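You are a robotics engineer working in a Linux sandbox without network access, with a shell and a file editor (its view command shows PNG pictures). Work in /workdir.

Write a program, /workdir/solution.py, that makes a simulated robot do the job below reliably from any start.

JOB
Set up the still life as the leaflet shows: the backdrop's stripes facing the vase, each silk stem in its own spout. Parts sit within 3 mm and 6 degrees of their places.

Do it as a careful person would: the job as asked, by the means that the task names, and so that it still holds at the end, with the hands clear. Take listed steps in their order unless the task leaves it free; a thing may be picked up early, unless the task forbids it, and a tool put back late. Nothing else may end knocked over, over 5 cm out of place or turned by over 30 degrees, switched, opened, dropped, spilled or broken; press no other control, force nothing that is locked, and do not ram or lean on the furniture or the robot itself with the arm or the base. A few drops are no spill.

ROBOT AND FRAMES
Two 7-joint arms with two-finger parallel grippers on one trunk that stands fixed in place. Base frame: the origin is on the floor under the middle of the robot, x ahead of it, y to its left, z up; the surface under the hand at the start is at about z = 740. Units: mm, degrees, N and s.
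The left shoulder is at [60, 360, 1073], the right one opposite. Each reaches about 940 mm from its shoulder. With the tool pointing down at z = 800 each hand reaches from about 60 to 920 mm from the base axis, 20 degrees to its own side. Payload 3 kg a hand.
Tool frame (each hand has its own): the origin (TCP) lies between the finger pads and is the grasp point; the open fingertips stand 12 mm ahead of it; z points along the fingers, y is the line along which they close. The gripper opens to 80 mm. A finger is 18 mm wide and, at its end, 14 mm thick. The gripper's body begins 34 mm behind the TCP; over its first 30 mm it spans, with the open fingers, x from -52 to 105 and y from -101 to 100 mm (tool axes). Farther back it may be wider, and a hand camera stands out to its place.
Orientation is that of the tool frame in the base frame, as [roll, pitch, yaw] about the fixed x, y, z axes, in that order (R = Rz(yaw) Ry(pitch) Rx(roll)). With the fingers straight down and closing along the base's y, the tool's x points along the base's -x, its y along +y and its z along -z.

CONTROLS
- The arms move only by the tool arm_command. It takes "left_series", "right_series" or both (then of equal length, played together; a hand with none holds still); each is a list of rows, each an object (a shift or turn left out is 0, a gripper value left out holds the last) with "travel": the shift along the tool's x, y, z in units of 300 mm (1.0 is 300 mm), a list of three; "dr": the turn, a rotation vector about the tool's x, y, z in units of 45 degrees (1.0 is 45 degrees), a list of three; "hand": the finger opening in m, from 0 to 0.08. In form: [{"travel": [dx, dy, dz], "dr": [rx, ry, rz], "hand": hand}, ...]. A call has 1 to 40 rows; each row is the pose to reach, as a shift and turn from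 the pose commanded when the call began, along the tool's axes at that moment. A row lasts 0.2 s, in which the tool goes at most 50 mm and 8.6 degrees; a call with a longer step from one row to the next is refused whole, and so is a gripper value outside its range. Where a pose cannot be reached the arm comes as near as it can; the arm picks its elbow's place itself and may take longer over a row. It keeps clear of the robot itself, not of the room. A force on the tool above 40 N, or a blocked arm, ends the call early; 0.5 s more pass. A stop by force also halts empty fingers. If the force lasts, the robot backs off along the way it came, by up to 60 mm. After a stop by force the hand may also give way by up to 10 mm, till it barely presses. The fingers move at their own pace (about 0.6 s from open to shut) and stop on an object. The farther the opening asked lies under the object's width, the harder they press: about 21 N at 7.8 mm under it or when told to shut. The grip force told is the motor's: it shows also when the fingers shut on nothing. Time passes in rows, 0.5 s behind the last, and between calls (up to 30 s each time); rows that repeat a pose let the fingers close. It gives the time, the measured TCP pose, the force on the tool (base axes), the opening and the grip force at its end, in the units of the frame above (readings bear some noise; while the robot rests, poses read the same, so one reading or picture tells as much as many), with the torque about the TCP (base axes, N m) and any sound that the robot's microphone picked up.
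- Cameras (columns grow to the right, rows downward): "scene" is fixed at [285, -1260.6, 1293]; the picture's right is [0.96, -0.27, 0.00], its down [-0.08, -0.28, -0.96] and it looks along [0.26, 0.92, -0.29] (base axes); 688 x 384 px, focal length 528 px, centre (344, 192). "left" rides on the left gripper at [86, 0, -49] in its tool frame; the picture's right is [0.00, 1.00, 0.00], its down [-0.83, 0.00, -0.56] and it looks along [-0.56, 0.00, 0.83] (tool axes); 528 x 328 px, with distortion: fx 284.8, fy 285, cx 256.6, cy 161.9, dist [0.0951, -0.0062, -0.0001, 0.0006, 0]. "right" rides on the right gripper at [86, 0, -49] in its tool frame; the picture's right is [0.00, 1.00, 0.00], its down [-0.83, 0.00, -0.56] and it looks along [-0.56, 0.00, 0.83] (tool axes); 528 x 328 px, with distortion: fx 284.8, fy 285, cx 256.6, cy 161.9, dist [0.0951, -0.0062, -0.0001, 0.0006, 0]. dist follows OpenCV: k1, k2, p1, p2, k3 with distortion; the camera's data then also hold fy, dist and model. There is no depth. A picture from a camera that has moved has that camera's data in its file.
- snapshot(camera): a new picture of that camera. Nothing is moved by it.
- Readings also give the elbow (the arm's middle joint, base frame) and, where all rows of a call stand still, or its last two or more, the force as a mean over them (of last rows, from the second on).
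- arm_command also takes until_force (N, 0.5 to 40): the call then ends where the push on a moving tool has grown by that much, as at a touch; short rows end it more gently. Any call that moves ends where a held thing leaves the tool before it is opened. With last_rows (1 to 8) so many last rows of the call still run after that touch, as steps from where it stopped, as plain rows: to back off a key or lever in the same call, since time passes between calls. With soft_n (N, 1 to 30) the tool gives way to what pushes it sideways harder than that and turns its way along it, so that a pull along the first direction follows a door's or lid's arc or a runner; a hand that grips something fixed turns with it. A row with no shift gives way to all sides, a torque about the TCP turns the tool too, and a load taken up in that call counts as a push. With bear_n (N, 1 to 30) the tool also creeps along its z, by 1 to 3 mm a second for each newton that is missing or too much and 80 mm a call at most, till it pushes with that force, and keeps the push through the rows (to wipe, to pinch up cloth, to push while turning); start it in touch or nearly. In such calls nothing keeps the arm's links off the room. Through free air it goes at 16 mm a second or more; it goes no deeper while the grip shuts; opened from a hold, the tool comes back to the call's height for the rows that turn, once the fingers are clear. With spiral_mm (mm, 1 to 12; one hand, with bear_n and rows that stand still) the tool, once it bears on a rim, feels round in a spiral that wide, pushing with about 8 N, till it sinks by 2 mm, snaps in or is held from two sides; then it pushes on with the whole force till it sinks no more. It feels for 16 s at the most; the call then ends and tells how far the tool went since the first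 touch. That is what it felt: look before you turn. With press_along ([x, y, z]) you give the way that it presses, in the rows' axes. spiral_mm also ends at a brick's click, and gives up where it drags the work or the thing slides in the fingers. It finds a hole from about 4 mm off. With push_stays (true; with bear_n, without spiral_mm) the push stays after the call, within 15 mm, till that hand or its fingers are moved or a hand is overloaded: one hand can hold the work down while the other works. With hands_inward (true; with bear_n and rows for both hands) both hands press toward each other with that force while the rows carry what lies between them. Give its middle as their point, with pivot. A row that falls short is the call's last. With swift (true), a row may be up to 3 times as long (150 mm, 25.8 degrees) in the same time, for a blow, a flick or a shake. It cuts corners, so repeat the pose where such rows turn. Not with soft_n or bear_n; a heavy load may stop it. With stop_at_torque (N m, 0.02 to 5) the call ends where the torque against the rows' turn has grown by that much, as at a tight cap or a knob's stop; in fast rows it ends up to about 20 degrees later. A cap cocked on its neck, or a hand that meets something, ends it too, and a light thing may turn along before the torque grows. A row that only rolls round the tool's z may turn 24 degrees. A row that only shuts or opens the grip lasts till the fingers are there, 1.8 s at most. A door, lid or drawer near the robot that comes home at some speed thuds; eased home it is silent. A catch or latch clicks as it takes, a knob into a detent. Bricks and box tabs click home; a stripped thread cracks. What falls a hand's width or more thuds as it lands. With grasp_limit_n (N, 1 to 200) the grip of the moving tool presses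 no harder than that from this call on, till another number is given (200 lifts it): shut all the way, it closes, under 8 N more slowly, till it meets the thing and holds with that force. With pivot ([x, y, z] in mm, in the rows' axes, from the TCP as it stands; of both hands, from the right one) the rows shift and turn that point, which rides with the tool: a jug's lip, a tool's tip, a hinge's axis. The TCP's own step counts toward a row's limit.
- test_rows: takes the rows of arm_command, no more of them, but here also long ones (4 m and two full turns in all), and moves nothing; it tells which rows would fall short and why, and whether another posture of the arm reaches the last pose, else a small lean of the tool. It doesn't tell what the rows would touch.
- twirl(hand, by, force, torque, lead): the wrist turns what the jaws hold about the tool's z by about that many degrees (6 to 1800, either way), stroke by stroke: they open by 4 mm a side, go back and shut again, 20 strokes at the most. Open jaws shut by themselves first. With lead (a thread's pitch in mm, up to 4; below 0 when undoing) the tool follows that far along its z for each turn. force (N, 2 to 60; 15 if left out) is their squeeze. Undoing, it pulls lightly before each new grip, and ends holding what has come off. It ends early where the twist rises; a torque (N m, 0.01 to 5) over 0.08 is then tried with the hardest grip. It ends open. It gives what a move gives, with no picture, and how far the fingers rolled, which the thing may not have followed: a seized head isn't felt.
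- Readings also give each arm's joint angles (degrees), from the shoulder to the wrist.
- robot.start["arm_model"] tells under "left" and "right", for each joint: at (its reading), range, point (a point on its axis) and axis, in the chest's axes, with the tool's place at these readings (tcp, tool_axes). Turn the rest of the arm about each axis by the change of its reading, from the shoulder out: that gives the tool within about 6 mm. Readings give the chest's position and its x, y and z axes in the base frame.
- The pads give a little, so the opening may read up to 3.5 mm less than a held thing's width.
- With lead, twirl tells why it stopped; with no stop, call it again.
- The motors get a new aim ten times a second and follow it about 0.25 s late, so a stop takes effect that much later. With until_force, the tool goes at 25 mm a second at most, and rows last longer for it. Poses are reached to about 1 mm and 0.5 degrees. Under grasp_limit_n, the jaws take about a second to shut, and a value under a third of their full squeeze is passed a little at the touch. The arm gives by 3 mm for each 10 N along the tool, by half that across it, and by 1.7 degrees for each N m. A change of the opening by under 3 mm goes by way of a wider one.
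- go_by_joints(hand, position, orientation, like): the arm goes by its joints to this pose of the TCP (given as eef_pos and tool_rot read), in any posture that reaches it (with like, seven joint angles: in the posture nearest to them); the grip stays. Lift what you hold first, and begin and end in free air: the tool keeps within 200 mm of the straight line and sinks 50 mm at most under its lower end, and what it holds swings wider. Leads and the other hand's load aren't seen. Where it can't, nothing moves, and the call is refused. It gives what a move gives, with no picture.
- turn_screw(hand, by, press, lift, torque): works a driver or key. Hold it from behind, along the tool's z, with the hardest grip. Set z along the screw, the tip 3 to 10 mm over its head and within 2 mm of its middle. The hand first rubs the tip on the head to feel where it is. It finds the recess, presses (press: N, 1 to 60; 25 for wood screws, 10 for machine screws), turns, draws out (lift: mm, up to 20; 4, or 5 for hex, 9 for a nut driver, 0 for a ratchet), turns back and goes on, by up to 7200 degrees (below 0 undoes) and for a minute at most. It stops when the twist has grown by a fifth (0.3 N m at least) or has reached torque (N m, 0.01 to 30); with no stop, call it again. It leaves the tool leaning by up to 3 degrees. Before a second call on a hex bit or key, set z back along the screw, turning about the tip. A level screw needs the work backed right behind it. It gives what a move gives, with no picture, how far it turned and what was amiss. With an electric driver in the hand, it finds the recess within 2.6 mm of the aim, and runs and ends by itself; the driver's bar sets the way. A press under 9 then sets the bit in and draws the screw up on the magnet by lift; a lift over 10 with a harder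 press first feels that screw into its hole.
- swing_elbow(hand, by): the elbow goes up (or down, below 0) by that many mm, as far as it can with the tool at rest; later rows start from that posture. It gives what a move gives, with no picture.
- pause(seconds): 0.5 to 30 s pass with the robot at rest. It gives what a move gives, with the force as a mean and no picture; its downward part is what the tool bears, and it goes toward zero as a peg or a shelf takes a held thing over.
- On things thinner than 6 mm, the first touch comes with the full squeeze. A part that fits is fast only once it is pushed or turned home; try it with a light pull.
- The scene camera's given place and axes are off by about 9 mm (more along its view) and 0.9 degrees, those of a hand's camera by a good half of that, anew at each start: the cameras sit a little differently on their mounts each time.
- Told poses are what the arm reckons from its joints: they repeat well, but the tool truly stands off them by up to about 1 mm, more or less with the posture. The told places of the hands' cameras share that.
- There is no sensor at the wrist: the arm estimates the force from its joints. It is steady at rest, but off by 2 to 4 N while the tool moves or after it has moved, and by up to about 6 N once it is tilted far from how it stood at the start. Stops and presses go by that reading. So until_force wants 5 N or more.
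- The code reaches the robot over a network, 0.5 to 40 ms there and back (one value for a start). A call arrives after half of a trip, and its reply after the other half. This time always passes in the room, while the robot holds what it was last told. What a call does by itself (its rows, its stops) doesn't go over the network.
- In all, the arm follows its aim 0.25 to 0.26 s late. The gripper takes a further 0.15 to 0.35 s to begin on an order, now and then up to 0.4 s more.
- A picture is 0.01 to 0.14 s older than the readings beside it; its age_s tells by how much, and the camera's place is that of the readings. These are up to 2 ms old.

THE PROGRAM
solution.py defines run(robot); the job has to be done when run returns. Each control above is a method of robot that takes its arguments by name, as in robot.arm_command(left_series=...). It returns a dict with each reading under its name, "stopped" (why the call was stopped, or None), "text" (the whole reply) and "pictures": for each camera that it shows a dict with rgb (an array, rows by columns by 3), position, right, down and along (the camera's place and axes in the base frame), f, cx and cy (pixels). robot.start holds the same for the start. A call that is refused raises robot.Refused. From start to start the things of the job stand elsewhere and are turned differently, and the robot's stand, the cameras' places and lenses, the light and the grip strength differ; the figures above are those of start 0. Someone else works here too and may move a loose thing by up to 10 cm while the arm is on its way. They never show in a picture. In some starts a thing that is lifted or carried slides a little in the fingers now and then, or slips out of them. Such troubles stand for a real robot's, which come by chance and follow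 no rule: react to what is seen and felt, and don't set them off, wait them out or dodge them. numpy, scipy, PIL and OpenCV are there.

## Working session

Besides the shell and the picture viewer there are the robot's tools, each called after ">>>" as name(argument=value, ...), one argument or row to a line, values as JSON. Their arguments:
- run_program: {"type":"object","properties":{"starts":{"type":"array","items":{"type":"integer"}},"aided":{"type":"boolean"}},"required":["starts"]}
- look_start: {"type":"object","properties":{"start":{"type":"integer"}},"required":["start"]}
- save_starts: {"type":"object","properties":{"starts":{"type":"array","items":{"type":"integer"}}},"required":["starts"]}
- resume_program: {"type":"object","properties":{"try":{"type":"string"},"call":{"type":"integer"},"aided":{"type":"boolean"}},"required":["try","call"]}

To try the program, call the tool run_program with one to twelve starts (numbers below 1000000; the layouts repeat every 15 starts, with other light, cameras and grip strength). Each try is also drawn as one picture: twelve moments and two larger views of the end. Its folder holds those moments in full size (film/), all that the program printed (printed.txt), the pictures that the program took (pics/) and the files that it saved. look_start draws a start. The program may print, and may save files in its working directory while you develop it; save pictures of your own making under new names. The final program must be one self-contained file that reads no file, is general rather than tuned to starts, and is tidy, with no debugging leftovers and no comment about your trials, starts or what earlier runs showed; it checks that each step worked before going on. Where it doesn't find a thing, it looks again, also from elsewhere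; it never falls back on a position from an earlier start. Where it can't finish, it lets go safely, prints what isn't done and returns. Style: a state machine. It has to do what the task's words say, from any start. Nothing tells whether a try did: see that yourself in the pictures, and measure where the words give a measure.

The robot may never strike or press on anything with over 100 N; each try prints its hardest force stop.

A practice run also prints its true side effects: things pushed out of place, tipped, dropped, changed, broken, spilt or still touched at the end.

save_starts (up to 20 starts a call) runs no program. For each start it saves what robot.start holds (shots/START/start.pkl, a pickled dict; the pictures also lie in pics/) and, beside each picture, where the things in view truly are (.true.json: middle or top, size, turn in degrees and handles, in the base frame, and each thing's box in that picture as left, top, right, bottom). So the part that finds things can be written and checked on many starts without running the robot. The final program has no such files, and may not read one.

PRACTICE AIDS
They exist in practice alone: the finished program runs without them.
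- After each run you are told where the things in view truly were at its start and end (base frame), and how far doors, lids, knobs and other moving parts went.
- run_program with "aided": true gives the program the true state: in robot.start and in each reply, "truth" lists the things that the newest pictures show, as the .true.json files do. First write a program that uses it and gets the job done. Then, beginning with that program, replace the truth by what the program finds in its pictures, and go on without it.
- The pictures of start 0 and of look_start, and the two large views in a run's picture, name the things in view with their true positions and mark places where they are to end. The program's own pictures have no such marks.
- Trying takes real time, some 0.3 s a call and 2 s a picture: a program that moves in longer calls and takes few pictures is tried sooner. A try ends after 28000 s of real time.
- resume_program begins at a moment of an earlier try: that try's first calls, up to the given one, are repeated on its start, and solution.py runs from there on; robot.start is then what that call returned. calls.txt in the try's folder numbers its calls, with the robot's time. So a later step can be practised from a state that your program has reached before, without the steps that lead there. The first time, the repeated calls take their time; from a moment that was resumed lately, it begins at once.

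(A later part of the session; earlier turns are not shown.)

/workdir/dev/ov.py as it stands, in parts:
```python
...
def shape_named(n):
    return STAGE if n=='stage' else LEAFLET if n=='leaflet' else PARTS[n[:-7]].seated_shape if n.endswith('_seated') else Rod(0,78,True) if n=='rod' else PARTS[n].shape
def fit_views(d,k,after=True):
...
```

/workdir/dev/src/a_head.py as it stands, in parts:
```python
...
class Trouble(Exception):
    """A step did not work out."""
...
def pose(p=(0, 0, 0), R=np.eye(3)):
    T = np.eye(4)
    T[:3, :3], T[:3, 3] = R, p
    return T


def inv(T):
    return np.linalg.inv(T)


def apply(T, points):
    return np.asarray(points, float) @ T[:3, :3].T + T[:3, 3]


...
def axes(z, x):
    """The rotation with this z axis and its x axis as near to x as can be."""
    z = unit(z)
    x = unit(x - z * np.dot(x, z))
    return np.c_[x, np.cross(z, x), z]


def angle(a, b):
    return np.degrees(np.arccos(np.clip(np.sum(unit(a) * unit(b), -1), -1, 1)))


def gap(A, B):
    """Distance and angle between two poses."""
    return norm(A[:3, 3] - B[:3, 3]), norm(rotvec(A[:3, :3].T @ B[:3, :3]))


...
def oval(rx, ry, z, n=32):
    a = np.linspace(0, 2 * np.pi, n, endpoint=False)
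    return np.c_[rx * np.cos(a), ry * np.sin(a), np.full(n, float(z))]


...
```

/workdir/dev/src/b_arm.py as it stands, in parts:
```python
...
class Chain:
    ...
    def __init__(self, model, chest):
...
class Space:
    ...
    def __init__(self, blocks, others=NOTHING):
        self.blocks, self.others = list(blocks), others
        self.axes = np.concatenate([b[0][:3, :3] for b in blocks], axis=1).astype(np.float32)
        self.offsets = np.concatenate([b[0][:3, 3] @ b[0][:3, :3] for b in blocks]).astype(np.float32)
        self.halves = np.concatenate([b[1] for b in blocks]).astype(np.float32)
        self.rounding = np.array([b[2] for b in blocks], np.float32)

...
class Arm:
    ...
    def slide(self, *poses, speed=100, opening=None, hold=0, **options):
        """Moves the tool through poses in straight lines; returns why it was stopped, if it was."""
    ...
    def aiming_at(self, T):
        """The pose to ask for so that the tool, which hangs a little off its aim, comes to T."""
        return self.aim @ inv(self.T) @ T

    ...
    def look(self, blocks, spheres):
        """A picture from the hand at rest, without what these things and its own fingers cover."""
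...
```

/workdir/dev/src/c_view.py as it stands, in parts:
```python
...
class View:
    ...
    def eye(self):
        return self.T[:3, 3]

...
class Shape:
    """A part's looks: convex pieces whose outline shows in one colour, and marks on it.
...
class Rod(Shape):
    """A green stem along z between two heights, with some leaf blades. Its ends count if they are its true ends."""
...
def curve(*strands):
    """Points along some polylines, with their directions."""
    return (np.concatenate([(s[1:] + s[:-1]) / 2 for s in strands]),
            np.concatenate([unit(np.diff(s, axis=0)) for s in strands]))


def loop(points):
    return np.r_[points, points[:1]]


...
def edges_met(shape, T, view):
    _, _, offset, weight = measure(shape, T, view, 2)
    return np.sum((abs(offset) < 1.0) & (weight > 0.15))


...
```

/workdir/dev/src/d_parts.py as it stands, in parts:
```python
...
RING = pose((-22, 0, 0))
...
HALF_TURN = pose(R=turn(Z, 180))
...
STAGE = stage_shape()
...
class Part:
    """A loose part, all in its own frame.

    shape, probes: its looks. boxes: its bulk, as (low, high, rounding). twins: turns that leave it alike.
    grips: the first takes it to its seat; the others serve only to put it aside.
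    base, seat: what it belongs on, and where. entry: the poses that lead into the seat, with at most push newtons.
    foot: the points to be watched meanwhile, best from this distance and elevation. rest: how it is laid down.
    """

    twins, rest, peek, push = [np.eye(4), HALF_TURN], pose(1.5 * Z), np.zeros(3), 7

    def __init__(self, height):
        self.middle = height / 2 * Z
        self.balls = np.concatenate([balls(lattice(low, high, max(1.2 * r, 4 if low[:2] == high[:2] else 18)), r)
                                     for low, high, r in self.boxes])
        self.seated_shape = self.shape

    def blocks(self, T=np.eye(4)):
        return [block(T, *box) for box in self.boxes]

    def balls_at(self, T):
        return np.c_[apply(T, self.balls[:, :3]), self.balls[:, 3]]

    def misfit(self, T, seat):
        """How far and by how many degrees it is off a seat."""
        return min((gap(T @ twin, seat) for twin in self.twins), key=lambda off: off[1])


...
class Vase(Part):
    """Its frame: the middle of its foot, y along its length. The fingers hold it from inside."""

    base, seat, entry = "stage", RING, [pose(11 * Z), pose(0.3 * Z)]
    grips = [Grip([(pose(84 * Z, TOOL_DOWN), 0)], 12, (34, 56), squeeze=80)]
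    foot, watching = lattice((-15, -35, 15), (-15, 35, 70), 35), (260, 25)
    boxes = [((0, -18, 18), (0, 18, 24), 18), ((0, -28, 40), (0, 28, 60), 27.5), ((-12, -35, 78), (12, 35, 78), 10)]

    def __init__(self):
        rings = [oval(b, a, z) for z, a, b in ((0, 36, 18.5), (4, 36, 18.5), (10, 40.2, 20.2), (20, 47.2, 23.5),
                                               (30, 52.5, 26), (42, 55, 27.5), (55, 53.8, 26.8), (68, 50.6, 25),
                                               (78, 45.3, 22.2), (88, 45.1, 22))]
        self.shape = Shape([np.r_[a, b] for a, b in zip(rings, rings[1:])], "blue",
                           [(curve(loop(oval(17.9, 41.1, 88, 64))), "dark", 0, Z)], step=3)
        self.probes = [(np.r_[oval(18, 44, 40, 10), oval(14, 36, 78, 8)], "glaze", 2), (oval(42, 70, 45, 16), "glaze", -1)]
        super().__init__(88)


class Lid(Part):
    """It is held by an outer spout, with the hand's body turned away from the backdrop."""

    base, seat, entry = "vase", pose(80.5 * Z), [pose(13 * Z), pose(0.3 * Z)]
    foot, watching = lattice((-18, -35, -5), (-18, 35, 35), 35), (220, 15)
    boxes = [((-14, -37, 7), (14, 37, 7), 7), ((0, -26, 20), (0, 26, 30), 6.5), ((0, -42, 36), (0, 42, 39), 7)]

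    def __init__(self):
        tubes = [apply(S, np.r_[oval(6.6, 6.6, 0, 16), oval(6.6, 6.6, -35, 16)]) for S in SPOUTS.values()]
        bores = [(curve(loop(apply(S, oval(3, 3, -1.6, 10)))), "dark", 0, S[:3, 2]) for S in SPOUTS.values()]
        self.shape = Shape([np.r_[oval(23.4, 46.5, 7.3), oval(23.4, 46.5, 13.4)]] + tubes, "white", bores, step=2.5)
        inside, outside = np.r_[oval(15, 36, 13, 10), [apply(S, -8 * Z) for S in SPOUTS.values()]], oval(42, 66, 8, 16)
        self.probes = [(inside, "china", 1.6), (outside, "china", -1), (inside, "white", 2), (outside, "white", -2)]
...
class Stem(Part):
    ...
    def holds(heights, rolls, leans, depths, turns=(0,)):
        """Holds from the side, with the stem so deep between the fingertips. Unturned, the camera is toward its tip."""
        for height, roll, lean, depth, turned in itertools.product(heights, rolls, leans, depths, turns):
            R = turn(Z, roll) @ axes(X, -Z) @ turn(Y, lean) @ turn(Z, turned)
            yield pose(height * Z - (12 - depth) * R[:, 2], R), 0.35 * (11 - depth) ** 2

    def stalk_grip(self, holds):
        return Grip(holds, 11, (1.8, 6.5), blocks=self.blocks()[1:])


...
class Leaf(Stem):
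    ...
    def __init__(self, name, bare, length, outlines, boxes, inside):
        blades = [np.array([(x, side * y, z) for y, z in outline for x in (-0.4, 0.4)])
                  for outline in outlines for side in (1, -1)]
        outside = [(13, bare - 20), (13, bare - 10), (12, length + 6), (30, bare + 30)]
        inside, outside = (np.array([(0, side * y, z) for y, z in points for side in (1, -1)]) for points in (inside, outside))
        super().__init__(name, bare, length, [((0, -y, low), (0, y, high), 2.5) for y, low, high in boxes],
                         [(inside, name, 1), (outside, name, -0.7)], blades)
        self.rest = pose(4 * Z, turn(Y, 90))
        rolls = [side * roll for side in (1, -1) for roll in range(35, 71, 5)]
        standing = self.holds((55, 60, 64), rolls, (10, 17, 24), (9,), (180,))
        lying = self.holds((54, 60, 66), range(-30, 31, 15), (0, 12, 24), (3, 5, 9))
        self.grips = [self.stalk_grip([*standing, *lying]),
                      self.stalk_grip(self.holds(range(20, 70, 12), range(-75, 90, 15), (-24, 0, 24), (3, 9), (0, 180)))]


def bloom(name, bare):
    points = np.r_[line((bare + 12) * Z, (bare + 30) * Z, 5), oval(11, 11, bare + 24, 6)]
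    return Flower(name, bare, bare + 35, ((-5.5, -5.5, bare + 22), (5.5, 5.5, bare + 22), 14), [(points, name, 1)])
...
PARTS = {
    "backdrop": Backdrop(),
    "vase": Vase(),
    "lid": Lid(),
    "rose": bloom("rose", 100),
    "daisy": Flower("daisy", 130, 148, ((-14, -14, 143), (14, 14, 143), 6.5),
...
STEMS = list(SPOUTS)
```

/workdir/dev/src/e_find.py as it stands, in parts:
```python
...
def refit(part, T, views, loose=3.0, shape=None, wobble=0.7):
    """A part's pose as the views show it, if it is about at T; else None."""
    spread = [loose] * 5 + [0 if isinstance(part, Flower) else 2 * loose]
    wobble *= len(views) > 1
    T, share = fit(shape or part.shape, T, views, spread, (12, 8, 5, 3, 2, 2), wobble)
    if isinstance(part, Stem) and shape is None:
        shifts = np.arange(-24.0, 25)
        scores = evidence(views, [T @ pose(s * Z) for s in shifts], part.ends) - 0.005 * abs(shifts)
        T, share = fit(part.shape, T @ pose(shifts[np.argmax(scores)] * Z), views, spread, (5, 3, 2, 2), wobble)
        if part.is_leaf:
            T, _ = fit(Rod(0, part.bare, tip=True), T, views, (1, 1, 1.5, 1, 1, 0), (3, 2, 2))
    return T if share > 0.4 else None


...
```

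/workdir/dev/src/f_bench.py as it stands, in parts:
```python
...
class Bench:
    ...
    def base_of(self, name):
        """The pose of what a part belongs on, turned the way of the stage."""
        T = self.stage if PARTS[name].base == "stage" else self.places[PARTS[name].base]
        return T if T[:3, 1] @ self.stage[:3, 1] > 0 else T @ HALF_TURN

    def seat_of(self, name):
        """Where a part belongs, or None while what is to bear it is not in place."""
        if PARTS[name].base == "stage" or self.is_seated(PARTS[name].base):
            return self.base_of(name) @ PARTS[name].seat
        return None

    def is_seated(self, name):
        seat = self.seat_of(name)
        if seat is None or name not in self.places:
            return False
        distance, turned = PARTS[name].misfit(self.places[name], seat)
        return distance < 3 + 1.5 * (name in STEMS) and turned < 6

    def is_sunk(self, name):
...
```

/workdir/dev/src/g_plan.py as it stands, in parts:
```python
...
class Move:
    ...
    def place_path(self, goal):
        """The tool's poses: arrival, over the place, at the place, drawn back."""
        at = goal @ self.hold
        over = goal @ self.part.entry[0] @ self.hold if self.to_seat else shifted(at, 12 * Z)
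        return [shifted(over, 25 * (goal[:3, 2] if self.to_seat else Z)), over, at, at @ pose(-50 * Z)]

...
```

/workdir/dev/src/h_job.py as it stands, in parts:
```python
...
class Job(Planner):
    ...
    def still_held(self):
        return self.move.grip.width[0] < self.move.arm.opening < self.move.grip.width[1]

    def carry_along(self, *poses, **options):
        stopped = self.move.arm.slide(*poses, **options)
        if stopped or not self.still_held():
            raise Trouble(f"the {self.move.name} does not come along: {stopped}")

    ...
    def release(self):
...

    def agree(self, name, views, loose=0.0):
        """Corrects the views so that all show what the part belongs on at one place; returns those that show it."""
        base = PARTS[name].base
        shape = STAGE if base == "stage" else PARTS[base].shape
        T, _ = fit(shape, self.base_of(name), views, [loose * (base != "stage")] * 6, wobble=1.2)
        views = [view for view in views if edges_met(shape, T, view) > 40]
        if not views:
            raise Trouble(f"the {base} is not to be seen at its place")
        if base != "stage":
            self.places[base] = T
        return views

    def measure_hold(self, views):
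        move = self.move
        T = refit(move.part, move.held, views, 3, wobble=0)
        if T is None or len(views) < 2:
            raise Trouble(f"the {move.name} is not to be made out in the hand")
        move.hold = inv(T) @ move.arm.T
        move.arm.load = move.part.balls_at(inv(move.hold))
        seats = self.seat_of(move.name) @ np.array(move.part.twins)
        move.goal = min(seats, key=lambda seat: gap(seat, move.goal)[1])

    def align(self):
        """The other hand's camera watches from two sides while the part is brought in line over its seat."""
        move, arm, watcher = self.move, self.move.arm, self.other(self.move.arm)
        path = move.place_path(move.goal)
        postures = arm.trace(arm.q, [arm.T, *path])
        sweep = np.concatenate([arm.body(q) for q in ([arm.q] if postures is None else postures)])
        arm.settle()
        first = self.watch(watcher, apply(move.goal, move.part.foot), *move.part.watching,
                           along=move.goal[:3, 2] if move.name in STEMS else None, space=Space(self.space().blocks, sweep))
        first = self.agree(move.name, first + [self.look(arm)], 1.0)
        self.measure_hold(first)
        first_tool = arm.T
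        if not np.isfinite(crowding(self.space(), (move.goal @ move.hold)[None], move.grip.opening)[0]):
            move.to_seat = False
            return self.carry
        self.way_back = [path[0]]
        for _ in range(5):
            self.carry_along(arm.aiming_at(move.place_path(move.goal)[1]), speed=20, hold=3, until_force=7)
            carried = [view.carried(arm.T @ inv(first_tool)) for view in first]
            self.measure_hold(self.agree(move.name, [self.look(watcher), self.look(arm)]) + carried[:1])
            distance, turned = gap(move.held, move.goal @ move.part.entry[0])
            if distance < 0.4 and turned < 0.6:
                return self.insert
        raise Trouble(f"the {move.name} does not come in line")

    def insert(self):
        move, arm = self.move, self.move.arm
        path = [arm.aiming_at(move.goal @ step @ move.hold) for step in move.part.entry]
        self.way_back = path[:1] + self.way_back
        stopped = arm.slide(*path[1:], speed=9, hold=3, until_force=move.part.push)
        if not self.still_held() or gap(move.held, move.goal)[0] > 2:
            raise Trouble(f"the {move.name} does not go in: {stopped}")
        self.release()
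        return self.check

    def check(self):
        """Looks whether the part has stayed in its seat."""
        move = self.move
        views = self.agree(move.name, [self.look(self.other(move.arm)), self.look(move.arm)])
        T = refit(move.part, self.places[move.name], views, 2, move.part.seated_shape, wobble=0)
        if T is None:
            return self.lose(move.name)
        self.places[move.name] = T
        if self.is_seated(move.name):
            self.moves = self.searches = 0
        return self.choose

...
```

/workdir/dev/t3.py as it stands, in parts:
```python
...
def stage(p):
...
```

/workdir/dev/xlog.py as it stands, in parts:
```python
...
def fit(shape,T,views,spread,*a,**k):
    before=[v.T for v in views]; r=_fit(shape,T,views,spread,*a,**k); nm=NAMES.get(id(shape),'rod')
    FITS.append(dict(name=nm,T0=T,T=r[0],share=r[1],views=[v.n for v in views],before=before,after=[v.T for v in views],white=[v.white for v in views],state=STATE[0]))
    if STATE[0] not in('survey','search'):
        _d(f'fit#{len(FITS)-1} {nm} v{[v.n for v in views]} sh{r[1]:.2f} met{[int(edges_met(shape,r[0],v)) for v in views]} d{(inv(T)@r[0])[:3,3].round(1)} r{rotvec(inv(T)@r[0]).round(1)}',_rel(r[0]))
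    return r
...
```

```bash
cd /workdir/dev; python3 - <<'E'
import re
def sub(f,a,b):
    s=open(f).read(); assert a in s,(f,a); open(f,'w').write(s.replace(a,b,1))
sub('src/b_arm.py','''        """The pose to ask for so that the tool, which hangs a little off its aim, comes to T."""
        return self.aim @ inv(self.T) @ T''','''        """The pose to ask for so that the tool, which hangs a little askew, comes to T."""
        return pose(T[:3, 3], (self.aim @ inv(self.T) @ T)[:3, :3])''')
d='src/d_parts.py'
sub(d,'''    base, seat: what it belongs on, and where. entry: the poses that lead into the seat, with at most push newtons.
''','''    base, seat: what it belongs on, and where. entry: the poses that lead into the seat, with at most push newtons;
    it counts as entered within slack of the last.
''')
sub(d,'''    twins, rest, peek, push = [np.eye(4), HALF_TURN], pose(1.5 * Z), np.zeros(3), 7
''','''    twins, rest, peek, push, slack = [np.eye(4), HALF_TURN], pose(1.5 * Z), np.zeros(3), 7, 2.5
''')
sub(d,'''    def misfit(self, T, seat):
        """How far and by how many degrees it is off a seat."""
''','''    def sharpened(self, T, views, loose):
        """A pose that fits the whole shape, made more exact by the clearest edges."""
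        return T

    def misfit(self, T, seat):
        """How far and by how many degrees it is off a seat."""
''')
sub(d,'''    base, seat, entry = "stage", RING, [pose(11 * Z), pose(0.3 * Z)]
''','''    base, seat, entry, push = "stage", RING, [pose(11 * Z), pose(1.2 * Z)], 6
''')
sub(d,'''        self.shape = Shape([np.r_[a, b] for a, b in zip(rings, rings[1:])], "blue",
                           [(curve(loop(oval(17.9, 41.1, 88, 64))), "dark", 0, Z)], step=3)
''','''        self.mouth = Shape([], "", [(curve(loop(oval(17.9, 41.1, 88, 96))), "dark", 0, Z)])
        self.shape = Shape([np.r_[a, b] for a, b in zip(rings, rings[1:])], "blue", self.mouth.marks, step=3)
''')
sub(d,'''        super().__init__(88)
''','''        super().__init__(88)

    def sharpened(self, T, views, loose):
        if angle(T[:3, 2], Z) > 5:
            return T
        upright = pose(apply(T, 88 * Z) - 88 * Z, axes(Z, T[:3, 0]))
        return fit(self.mouth, upright, views, (loose, loose, loose / 3, 0, 0, loose), (4, 3, 2, 2))[0]
''')
sub(d,'''    base, seat, entry = "vase", pose(80.5 * Z), [pose(13 * Z), pose(0.3 * Z)]
''','''    base, seat, entry, push = "vase", pose(80.5 * Z), [pose(13 * Z), pose(0.7 * Z)], 6
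''')
sub(d,'''                      self.stalk_grip(self.holds(range(20, 70, 12), range(-75, 90, 15), (-24, 0, 24), (3, 9), (0, 180)))]
''','''                      self.stalk_grip(self.holds(range(20, 70, 12), range(-75, 90, 15), (-24, 0, 24), (3, 9), (0, 180)))]

    def sharpened(self, T, views, loose):
        return fit(Rod(0, self.bare, tip=True), T, views, (1, 1, 1.5, 1, 1, 0), (3, 2, 2))[0]
''')
e='src/e_find.py'
sub(e,'''        if part.is_leaf:
            T, _ = fit(Rod(0, part.bare, tip=True), T, views, (1, 1, 1.5, 1, 1, 0), (3, 2, 2))
    return T if share > 0.4 else None''','''    if share < 0.4:
        return None
    return T if shape else part.sharpened(T, views, loose)''')
sub(d,'''        self.seated_shape = self.shape
''','')
sub(d,'''    foot: the points to be watched meanwhile, best from this distance and elevation. rest: how it is laid down.
''','''    foot: the points to be watched meanwhile, best from this distance and elevation. rest: how it is laid down.
    sunk_shape: its looks with the lower end in a hole, if they differ.
''')
sub(d,'''np.zeros(3), 7, 2.5
''','''np.zeros(3), 7, 2.5
    sunk_shape = None
''')
for f in ('src/d_parts.py','src/e_find.py','src/f_bench.py','src/h_job.py','ov.py','xlog.py'):
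    s=open(f).read(); open(f,'w').write(s.replace('seated_shape','sunk_shape'))
b='src/f_bench.py'
sub(b,'''        """The pose of what a part belongs on, turned the way of the stage."""
        T = self.stage if PARTS[name].base == "stage" else self.places[PARTS[name].base]
        return T if T[:3, 1] @ self.stage[:3, 1] > 0 else T @ HALF_TURN
''','''        """The pose of what a part belongs on: level, at its due height and turned the way of the stage."""
        base = PARTS[name].base
        if base == "stage":
            return self.stage
        T, seat = self.places[base], self.seat_of(base)
        return pose((*T[:2, 3], seat[2, 3]), axes(Z, T[:3, 0] * np.sign(T[:3, 0] @ seat[:3, 0])))
''')
sub(b,'''        return distance < 3 + 1.5 * (name in STEMS) and turned < 6
''','''        return distance < 3 + 1.5 * (name in STEMS or name == "vase") and turned < 6
''')
h='src/h_job.py'
s=open(h).read()
i=s.index('    def agree('); j=s.index('    def measure_hold(')
s=s[:i]+'''    def agree(self, name, views, loose=0.0):
        """Corrects the views so that all show the stage, or for a stem the lid, at one place; returns those that do."""
        base, shape, T = ("lid", PARTS["lid"].shape, self.base_of(name)) if name in STEMS else ("stage", STAGE, self.stage)
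        loose *= name in STEMS
        T, _ = fit(shape, T, views, (loose, loose, 0, 0, 0, loose), wobble=1.2)
        views = [view for view in views if edges_met(shape, T, view) > 40]
        if not views:
            raise Trouble(f"the {base} is not to be seen at its place")
        if loose:
            self.places[base] = T
        return views

'''+s[j:]
i=s.index('        self.way_back = [path[0]]\n        for _ in range(5):'); j=s.index('    def check(self):')
s=s[:i]+'''        self.way_back = [path[0]]
        for _ in range(4):
            self.carry_along(arm.aiming_at(move.place_path(move.goal)[1]), speed=20, hold=3, until_force=7)
            carried = [view.carried(arm.T @ inv(first_tool)) for view in first]
            self.measure_hold(self.agree(move.name, [self.look(watcher), self.look(arm)]) + carried[:1])
            distance, turned = gap(move.held, move.goal @ move.part.entry[0])
            if distance < 1.6 and turned < 1.5:
                return self.insert
        raise Trouble(f"the {move.name} does not come in line")

    def insert(self):
        move, arm = self.move, self.move.arm
        path = [arm.aiming_at(move.goal @ step @ move.hold) for step in move.part.entry]
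        self.way_back = path[:1] + self.way_back
        stopped = arm.slide(*path, speed=9, hold=3, until_force=move.part.push)
        if not self.still_held() or gap(arm.T, path[-1])[0] > move.part.slack:
            raise Trouble(f"the {move.name} does not go in: {stopped}")
        self.release()
        return self.check

'''+s[j:]
open(h,'w').write(s)
E
sed -i 's/NAMES\[id(_p.sunk_shape)\]=_n+._seated.; /NAMES[id(_p.sunk_shape)]=_n+"_seated"; NAMES[id(getattr(_p,"mouth",0))]="mouth"; /' xlog.py
sed -i "s/Rod(0,78,True) if n=='rod'/PARTS['vase'].mouth if n=='mouth' else Rod(0,78,True) if n=='rod'/" ov.py
grep -n "sunk_shape" src/*.py xlog.py; rm -f resume.txt; ./build.sh xlog.py
```

```text
src/d_parts.py:68:    sunk_shape: its looks with the lower end in a hole, if they differ.
src/d_parts.py:72:    sunk_shape = None
src/d_parts.py:190:        self.sunk_shape = Rod(SPOUT_DEPTH + 2, bare, False, not blades, blades)
src/e_find.py:166:            offers.append((scores.max() + bonus, name, poses[np.argmax(scores)], part.sunk_shape if bonus else None))
src/f_bench.py:64:        return PARTS[name].sunk_shape if self.is_sunk(name) else None
src/h_job.py:240:        T = refit(move.part, self.places[move.name], views, 2, move.part.sunk_shape, wobble=0)
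xlog.py:6:for _n,_p in PARTS.items(): NAMES[id(_p.sunk_shape)]=_n+"_seated"; NAMES[id(getattr(_p,"mouth",0))]="mouth"; NAMES[id(_p.shape)]=_n
2035 ../solution.py
```

>>> run_program(
  starts=[210,211,212,214,221,223],
  aided=true,
)

```text
start 210: the program ran to its end; ended at 580 s after 373 calls; force stops 0; side effects: sl sprig is still touched; picture: runs/016_start210/film.png
truly, at the start (base frame, mm): striped backdrop middle [605.0, 315.0, 877.0], turned 0.0 degrees; flat vase middle [483.0, -76.0, 796.0], turned 133.0 degrees; five spout lid middle [530.0, -335.0, 776.0], turned -21.0 degrees; silk fern middle [665.0, 200.0, 835.0], turned -90.0 degrees; silk daisy middle [433.0, 67.0, 754.0], turned 86.0 degrees; silk rose middle [449.0, 132.0, 759.0], turned 4.0 degrees; silk poppy middle [823.0, 124.0, 753.0], turned 149.0 degrees; silk leaf sprig middle [544.0, 200.0, 834.0], turned -90.0 degrees; still life board middle [605.0, -25.0, 766.0], turned -90.0 degrees; still life stage middle [655.0, -25.0, 771.0], turned -90.0 degrees
truly, at the end (base frame, mm): striped backdrop middle [716.0, -25.0, 893.0], turned -90.0 degrees; flat vase middle [633.0, -26.0, 812.0], turned 92.0 degrees; five spout lid middle [634.0, -26.0, 871.0], turned 92.0 degrees; silk fern middle [665.0, 200.0, 835.0], turned -90.0 degrees; silk daisy middle [632.0, 15.0, 935.0], turned 101.0 degrees; silk rose middle [629.0, -27.0, 934.0], turned -6.0 degrees; silk poppy middle [636.0, -68.0, 938.0], turned 127.0 degrees; silk leaf sprig middle [327.0, 560.0, 1172.0], turned 73.0 degrees
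insert: the vase does not go in: stopped in row 7 (left hand): the force on the tool changed by as much as was asked; the commanded pose now lies on the row's line, as far along as the tool got
align: the lid is not to be seen at its place
align: the lid is not to be seen at its place
align: the lid is not to be seen at its place
align: the lid is not to be seen at its place
carry: there is no place to take the sprig to
carry: there is no place to take the sprig to
carry: there is no place to take the sprig to
carry: there is no place to take the sprig to
Not in place: sprig, fern
stage [655.18 -25.35 767.82] calls 373 real 915

start 211: the program ran to its end; ended at 844 s after 575 calls; force stops 0; side effects: sl sprig is still touched; picture: runs/016_start211/film.png
truly, at the start (base frame, mm): striped backdrop middle [605.0, 265.0, 877.0], turned 0.0 degrees; flat vase middle [675.0, -320.0, 796.0], turned 78.0 degrees; five spout lid middle [463.0, -157.0, 776.0], turned -139.0 degrees; silk fern middle [665.0, 150.0, 835.0], turned -90.0 degrees; silk daisy middle [452.0, 45.0, 761.0], turned -65.0 degrees; silk rose middle [474.0, 87.0, 759.0], turned 101.0 degrees; silk poppy middle [606.0, -89.0, 778.0], turned -12.0 degrees; silk leaf sprig middle [544.0, 150.0, 834.0], turned -90.0 degrees; still life stage middle [655.0, -75.0, 771.0], turned -90.0 degrees; still life board middle [605.0, -75.0, 766.0], turned -90.0 degrees
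truly, at the end (base frame, mm): striped backdrop middle [714.0, -75.0, 893.0], turned -90.0 degrees; flat vase middle [633.0, -74.0, 812.0], turned 90.0 degrees; five spout lid middle [633.0, -74.0, 871.0], turned -91.0 degrees; silk fern middle [665.0, 150.0, 835.0], turned -90.0 degrees; silk daisy middle [634.0, -33.0, 935.0], turned -164.0 degrees; silk rose middle [633.0, -77.0, 934.0], turned 4.0 degrees; silk poppy middle [632.0, -115.0, 938.0], turned 177.0 degrees; silk leaf sprig middle [352.0, 561.0, 1172.0], turned -99.0 degrees
grasp: the poppy does not come along: stopped in row 6 (right hand): the held thing left the tool; the commanded pose is now the measured one
the poppy is not where it should be
carry: the right arm was stopped on its way: stopped (right hand): the held thing left the tool; the commanded pose is now the measured one
the poppy is not where it should be
align: the sprig is not to be made out in the hand
align: the sprig is not to be made out in the hand
align: the lid is not to be seen at its place
align: the lid is not to be seen at its place
align: the lid is not to be seen at its place
align: the lid is not to be seen at its place
carry: there is no place to take the sprig to
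carry: there is no place to take the sprig to
carry: there is no place to take the sprig to
carry: there is no place to take the sprig to
Not in place: sprig, fern
stage [654.46 -73.89 767.73] calls 575 real 1286

start 212: the program ran to its end; ended at 542 s after 367 calls; force stops 0; side effects: none; picture: runs/016_start212/film.png
truly, at the start (base frame, mm): striped backdrop middle [705.0, 365.0, 877.0], turned 0.0 degrees; flat vase middle [769.0, -263.0, 796.0], turned 178.0 degrees; five spout lid middle [544.0, -181.0, 776.0], turned -120.0 degrees; silk fern middle [765.0, 250.0, 835.0], turned -90.0 degrees; silk daisy middle [569.0, 177.0, 759.0], turned -36.0 degrees; silk rose middle [587.0, 4.0, 765.0], turned -140.0 degrees; silk poppy middle [587.0, 74.0, 758.0], turned -179.0 degrees; silk leaf sprig middle [644.0, 250.0, 834.0], turned -90.0 degrees; still life stage middle [755.0, 25.0, 771.0], turned -90.0 degrees; still life board middle [705.0, 25.0, 766.0], turned -90.0 degrees; flower leaflet middle [1048.0, -229.0, 873.0], turned -83.0 degrees
truly, at the end (base frame, mm): striped backdrop middle [813.0, 26.0, 893.0], turned -90.0 degrees; flat vase middle [799.0, -159.0, 781.0], turned 170.0 degrees; five spout lid middle [544.0, -181.0, 776.0], turned -120.0 degrees; silk fern middle [765.0, 250.0, 835.0], turned -90.0 degrees; silk daisy middle [569.0, 177.0, 759.0], turned -36.0 degrees; silk rose middle [587.0, 4.0, 765.0], turned -140.0 degrees; silk poppy middle [587.0, 74.0, 758.0], turned -179.0 degrees; silk leaf sprig middle [644.0, 250.0, 834.0], turned -90.0 degrees
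insert: the backdrop does not go in: stopped in row 20 (left hand): the force on the tool changed by as much as was asked; the commanded pose now lies on the row's line, as far along as the tool got
insert: the backdrop does not go in: stopped in row 20 (left hand): the force on the tool changed by as much as was asked; the commanded pose now lies on the row's line, as far along as the tool got
the vase is not where it should be
Not in place: vase, lid, rose, daisy, poppy, sprig, fern
stage [754.82  25.46 767.82] calls 367 real 758

start 214: the program ran to its end; ended at 861 s after 597 calls; force stops 0; side effects: sl rose on the floor; picture: runs/016_start214/film.png
truly, at the start (base frame, mm): striped backdrop middle [605.0, 415.0, 877.0], turned 0.0 degrees; flat vase middle [476.0, -116.0, 796.0], turned 132.0 degrees; five spout lid middle [499.0, -245.0, 776.0], turned -159.0 degrees; silk fern middle [665.0, 300.0, 835.0], turned -90.0 degrees; silk daisy middle [686.0, 497.0, 753.0], turned 89.0 degrees; silk rose middle [474.0, 199.0, 759.0], turned 107.0 degrees; silk poppy middle [755.0, 367.0, 759.0], turned -171.0 degrees; silk leaf sprig middle [544.0, 300.0, 834.0], turned -90.0 degrees; still life board middle [605.0, 75.0, 766.0], turned -90.0 degrees; still life stage middle [655.0, 75.0, 771.0], turned -90.0 degrees
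truly, at the end (base frame, mm): striped backdrop middle [718.0, 75.0, 893.0], turned -90.0 degrees; flat vase middle [632.0, 75.0, 812.0], turned 91.0 degrees; five spout lid middle [633.0, 75.0, 871.0], turned -89.0 degrees; silk fern middle [665.0, 300.0, 835.0], turned -90.0 degrees; silk daisy middle [686.0, 497.0, 753.0], turned 89.0 degrees; silk rose middle [597.0, 112.0, 12.0], turned -56.0 degrees; silk poppy middle [508.0, 42.0, 764.0], turned 89.0 degrees; silk leaf sprig middle [544.0, 300.0, 834.0], turned -90.0 degrees
the poppy is not where it should be
insert: the backdrop does not go in: stopped in row 21 (left hand): the force on the tool changed by as much as was asked; the commanded pose now lies on the row's line, as far along as the tool got
insert: the backdrop does not go in: stopped in row 23 (left hand): the force on the tool changed by as much as was asked; the commanded pose now lies on the row's line, as far along as the tool got
grasp: the lid does not come along: stopped in row 6 (right hand): the held thing left the tool; the commanded pose is now the measured one
the lid is not where it should be
carry: the left arm was stopped on its way: stopped (left hand): the held thing left the tool; the commanded pose is now the measured one
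the rose is not where it should be
Not in place: rose, daisy, poppy, sprig, fern
stage [654.61  74.98 768.45] calls 597 real 1245

start 221: the program ran to its end; ended at 630 s after 391 calls; force stops 0; side effects: sl sprig is still touched; picture: runs/016_start221/film.png
truly, at the start (base frame, mm): striped backdrop middle [655.0, 365.0, 877.0], turned 0.0 degrees; flat vase middle [491.0, -34.0, 796.0], turned -103.0 degrees; five spout lid middle [581.0, -301.0, 776.0], turned -127.0 degrees; silk fern middle [715.0, 250.0, 835.0], turned -90.0 degrees; silk daisy middle [497.0, 279.0, 759.0], turned 139.0 degrees; silk rose middle [562.0, 186.0, 765.0], turned -179.0 degrees; silk poppy middle [828.0, 210.0, 759.0], turned -7.0 degrees; silk leaf sprig middle [594.0, 250.0, 834.0], turned -90.0 degrees; still life stage middle [705.0, 25.0, 771.0], turned -90.0 degrees; still life board middle [655.0, 25.0, 766.0], turned -90.0 degrees
truly, at the end (base frame, mm): striped backdrop middle [768.0, 26.0, 893.0], turned -90.0 degrees; flat vase middle [682.0, 27.0, 812.0], turned -93.0 degrees; five spout lid middle [682.0, 27.0, 871.0], turned 87.0 degrees; silk fern middle [715.0, 250.0, 835.0], turned -90.0 degrees; silk daisy middle [684.0, 68.0, 936.0], turned 137.0 degrees; silk rose middle [680.0, 23.0, 934.0], turned 2.0 degrees; silk poppy middle [678.0, -15.0, 938.0], turned 88.0 degrees; silk leaf sprig middle [327.0, 560.0, 1172.0], turned 69.0 degrees
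align: the right arm refuses a move: it found no way there; nothing moved
align: the right arm refuses a move: it found no way there; nothing moved
align: the right arm refuses a move: it found no way there; nothing moved
align: the right arm refuses a move: it found no way there; nothing moved
carry: there is no place to take the sprig to
carry: there is no place to take the sprig to
carry: there is no place to take the sprig to
carry: there is no place to take the sprig to
Not in place: sprig, fern
stage [705.42  24.84 768.14] calls 391 real 981

start 223: the program ran to its end; ended at 614 s after 397 calls; force stops 0; side effects: none; picture: runs/016_start223/film.png
truly, at the start (base frame, mm): striped backdrop middle [655.0, 315.0, 877.0], turned 0.0 degrees; flat vase middle [752.0, -376.0, 796.0], turned -151.0 degrees; five spout lid middle [582.0, -186.0, 776.0], turned -105.0 degrees; silk fern middle [715.0, 200.0, 835.0], turned -90.0 degrees; silk daisy middle [561.0, -33.0, 765.0], turned -141.0 degrees; silk rose middle [520.0, 113.0, 758.0], turned 104.0 degrees; silk poppy middle [661.0, 388.0, 753.0], turned -74.0 degrees; silk leaf sprig middle [594.0, 200.0, 834.0], turned -90.0 degrees; still life stage middle [705.0, -25.0, 771.0], turned -90.0 degrees; still life board middle [655.0, -25.0, 766.0], turned -90.0 degrees
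truly, at the end (base frame, mm): striped backdrop middle [760.0, -24.0, 893.0], turned -90.0 degrees; flat vase middle [684.0, -24.0, 812.0], turned -90.0 degrees; five spout lid middle [685.0, -24.0, 871.0], turned -89.0 degrees; silk fern middle [684.0, 53.0, 928.0], turned -86.0 degrees; silk daisy middle [684.0, 17.0, 935.0], turned 116.0 degrees; silk rose middle [683.0, -21.0, 934.0], turned 1.0 degrees; silk poppy middle [686.0, -66.0, 938.0], turned 132.0 degrees; silk leaf sprig middle [686.0, -100.0, 927.0], turned -95.0 degrees
The still life is set up.
stage [704.74 -24.2  768.4 ] calls 397 real 933
```

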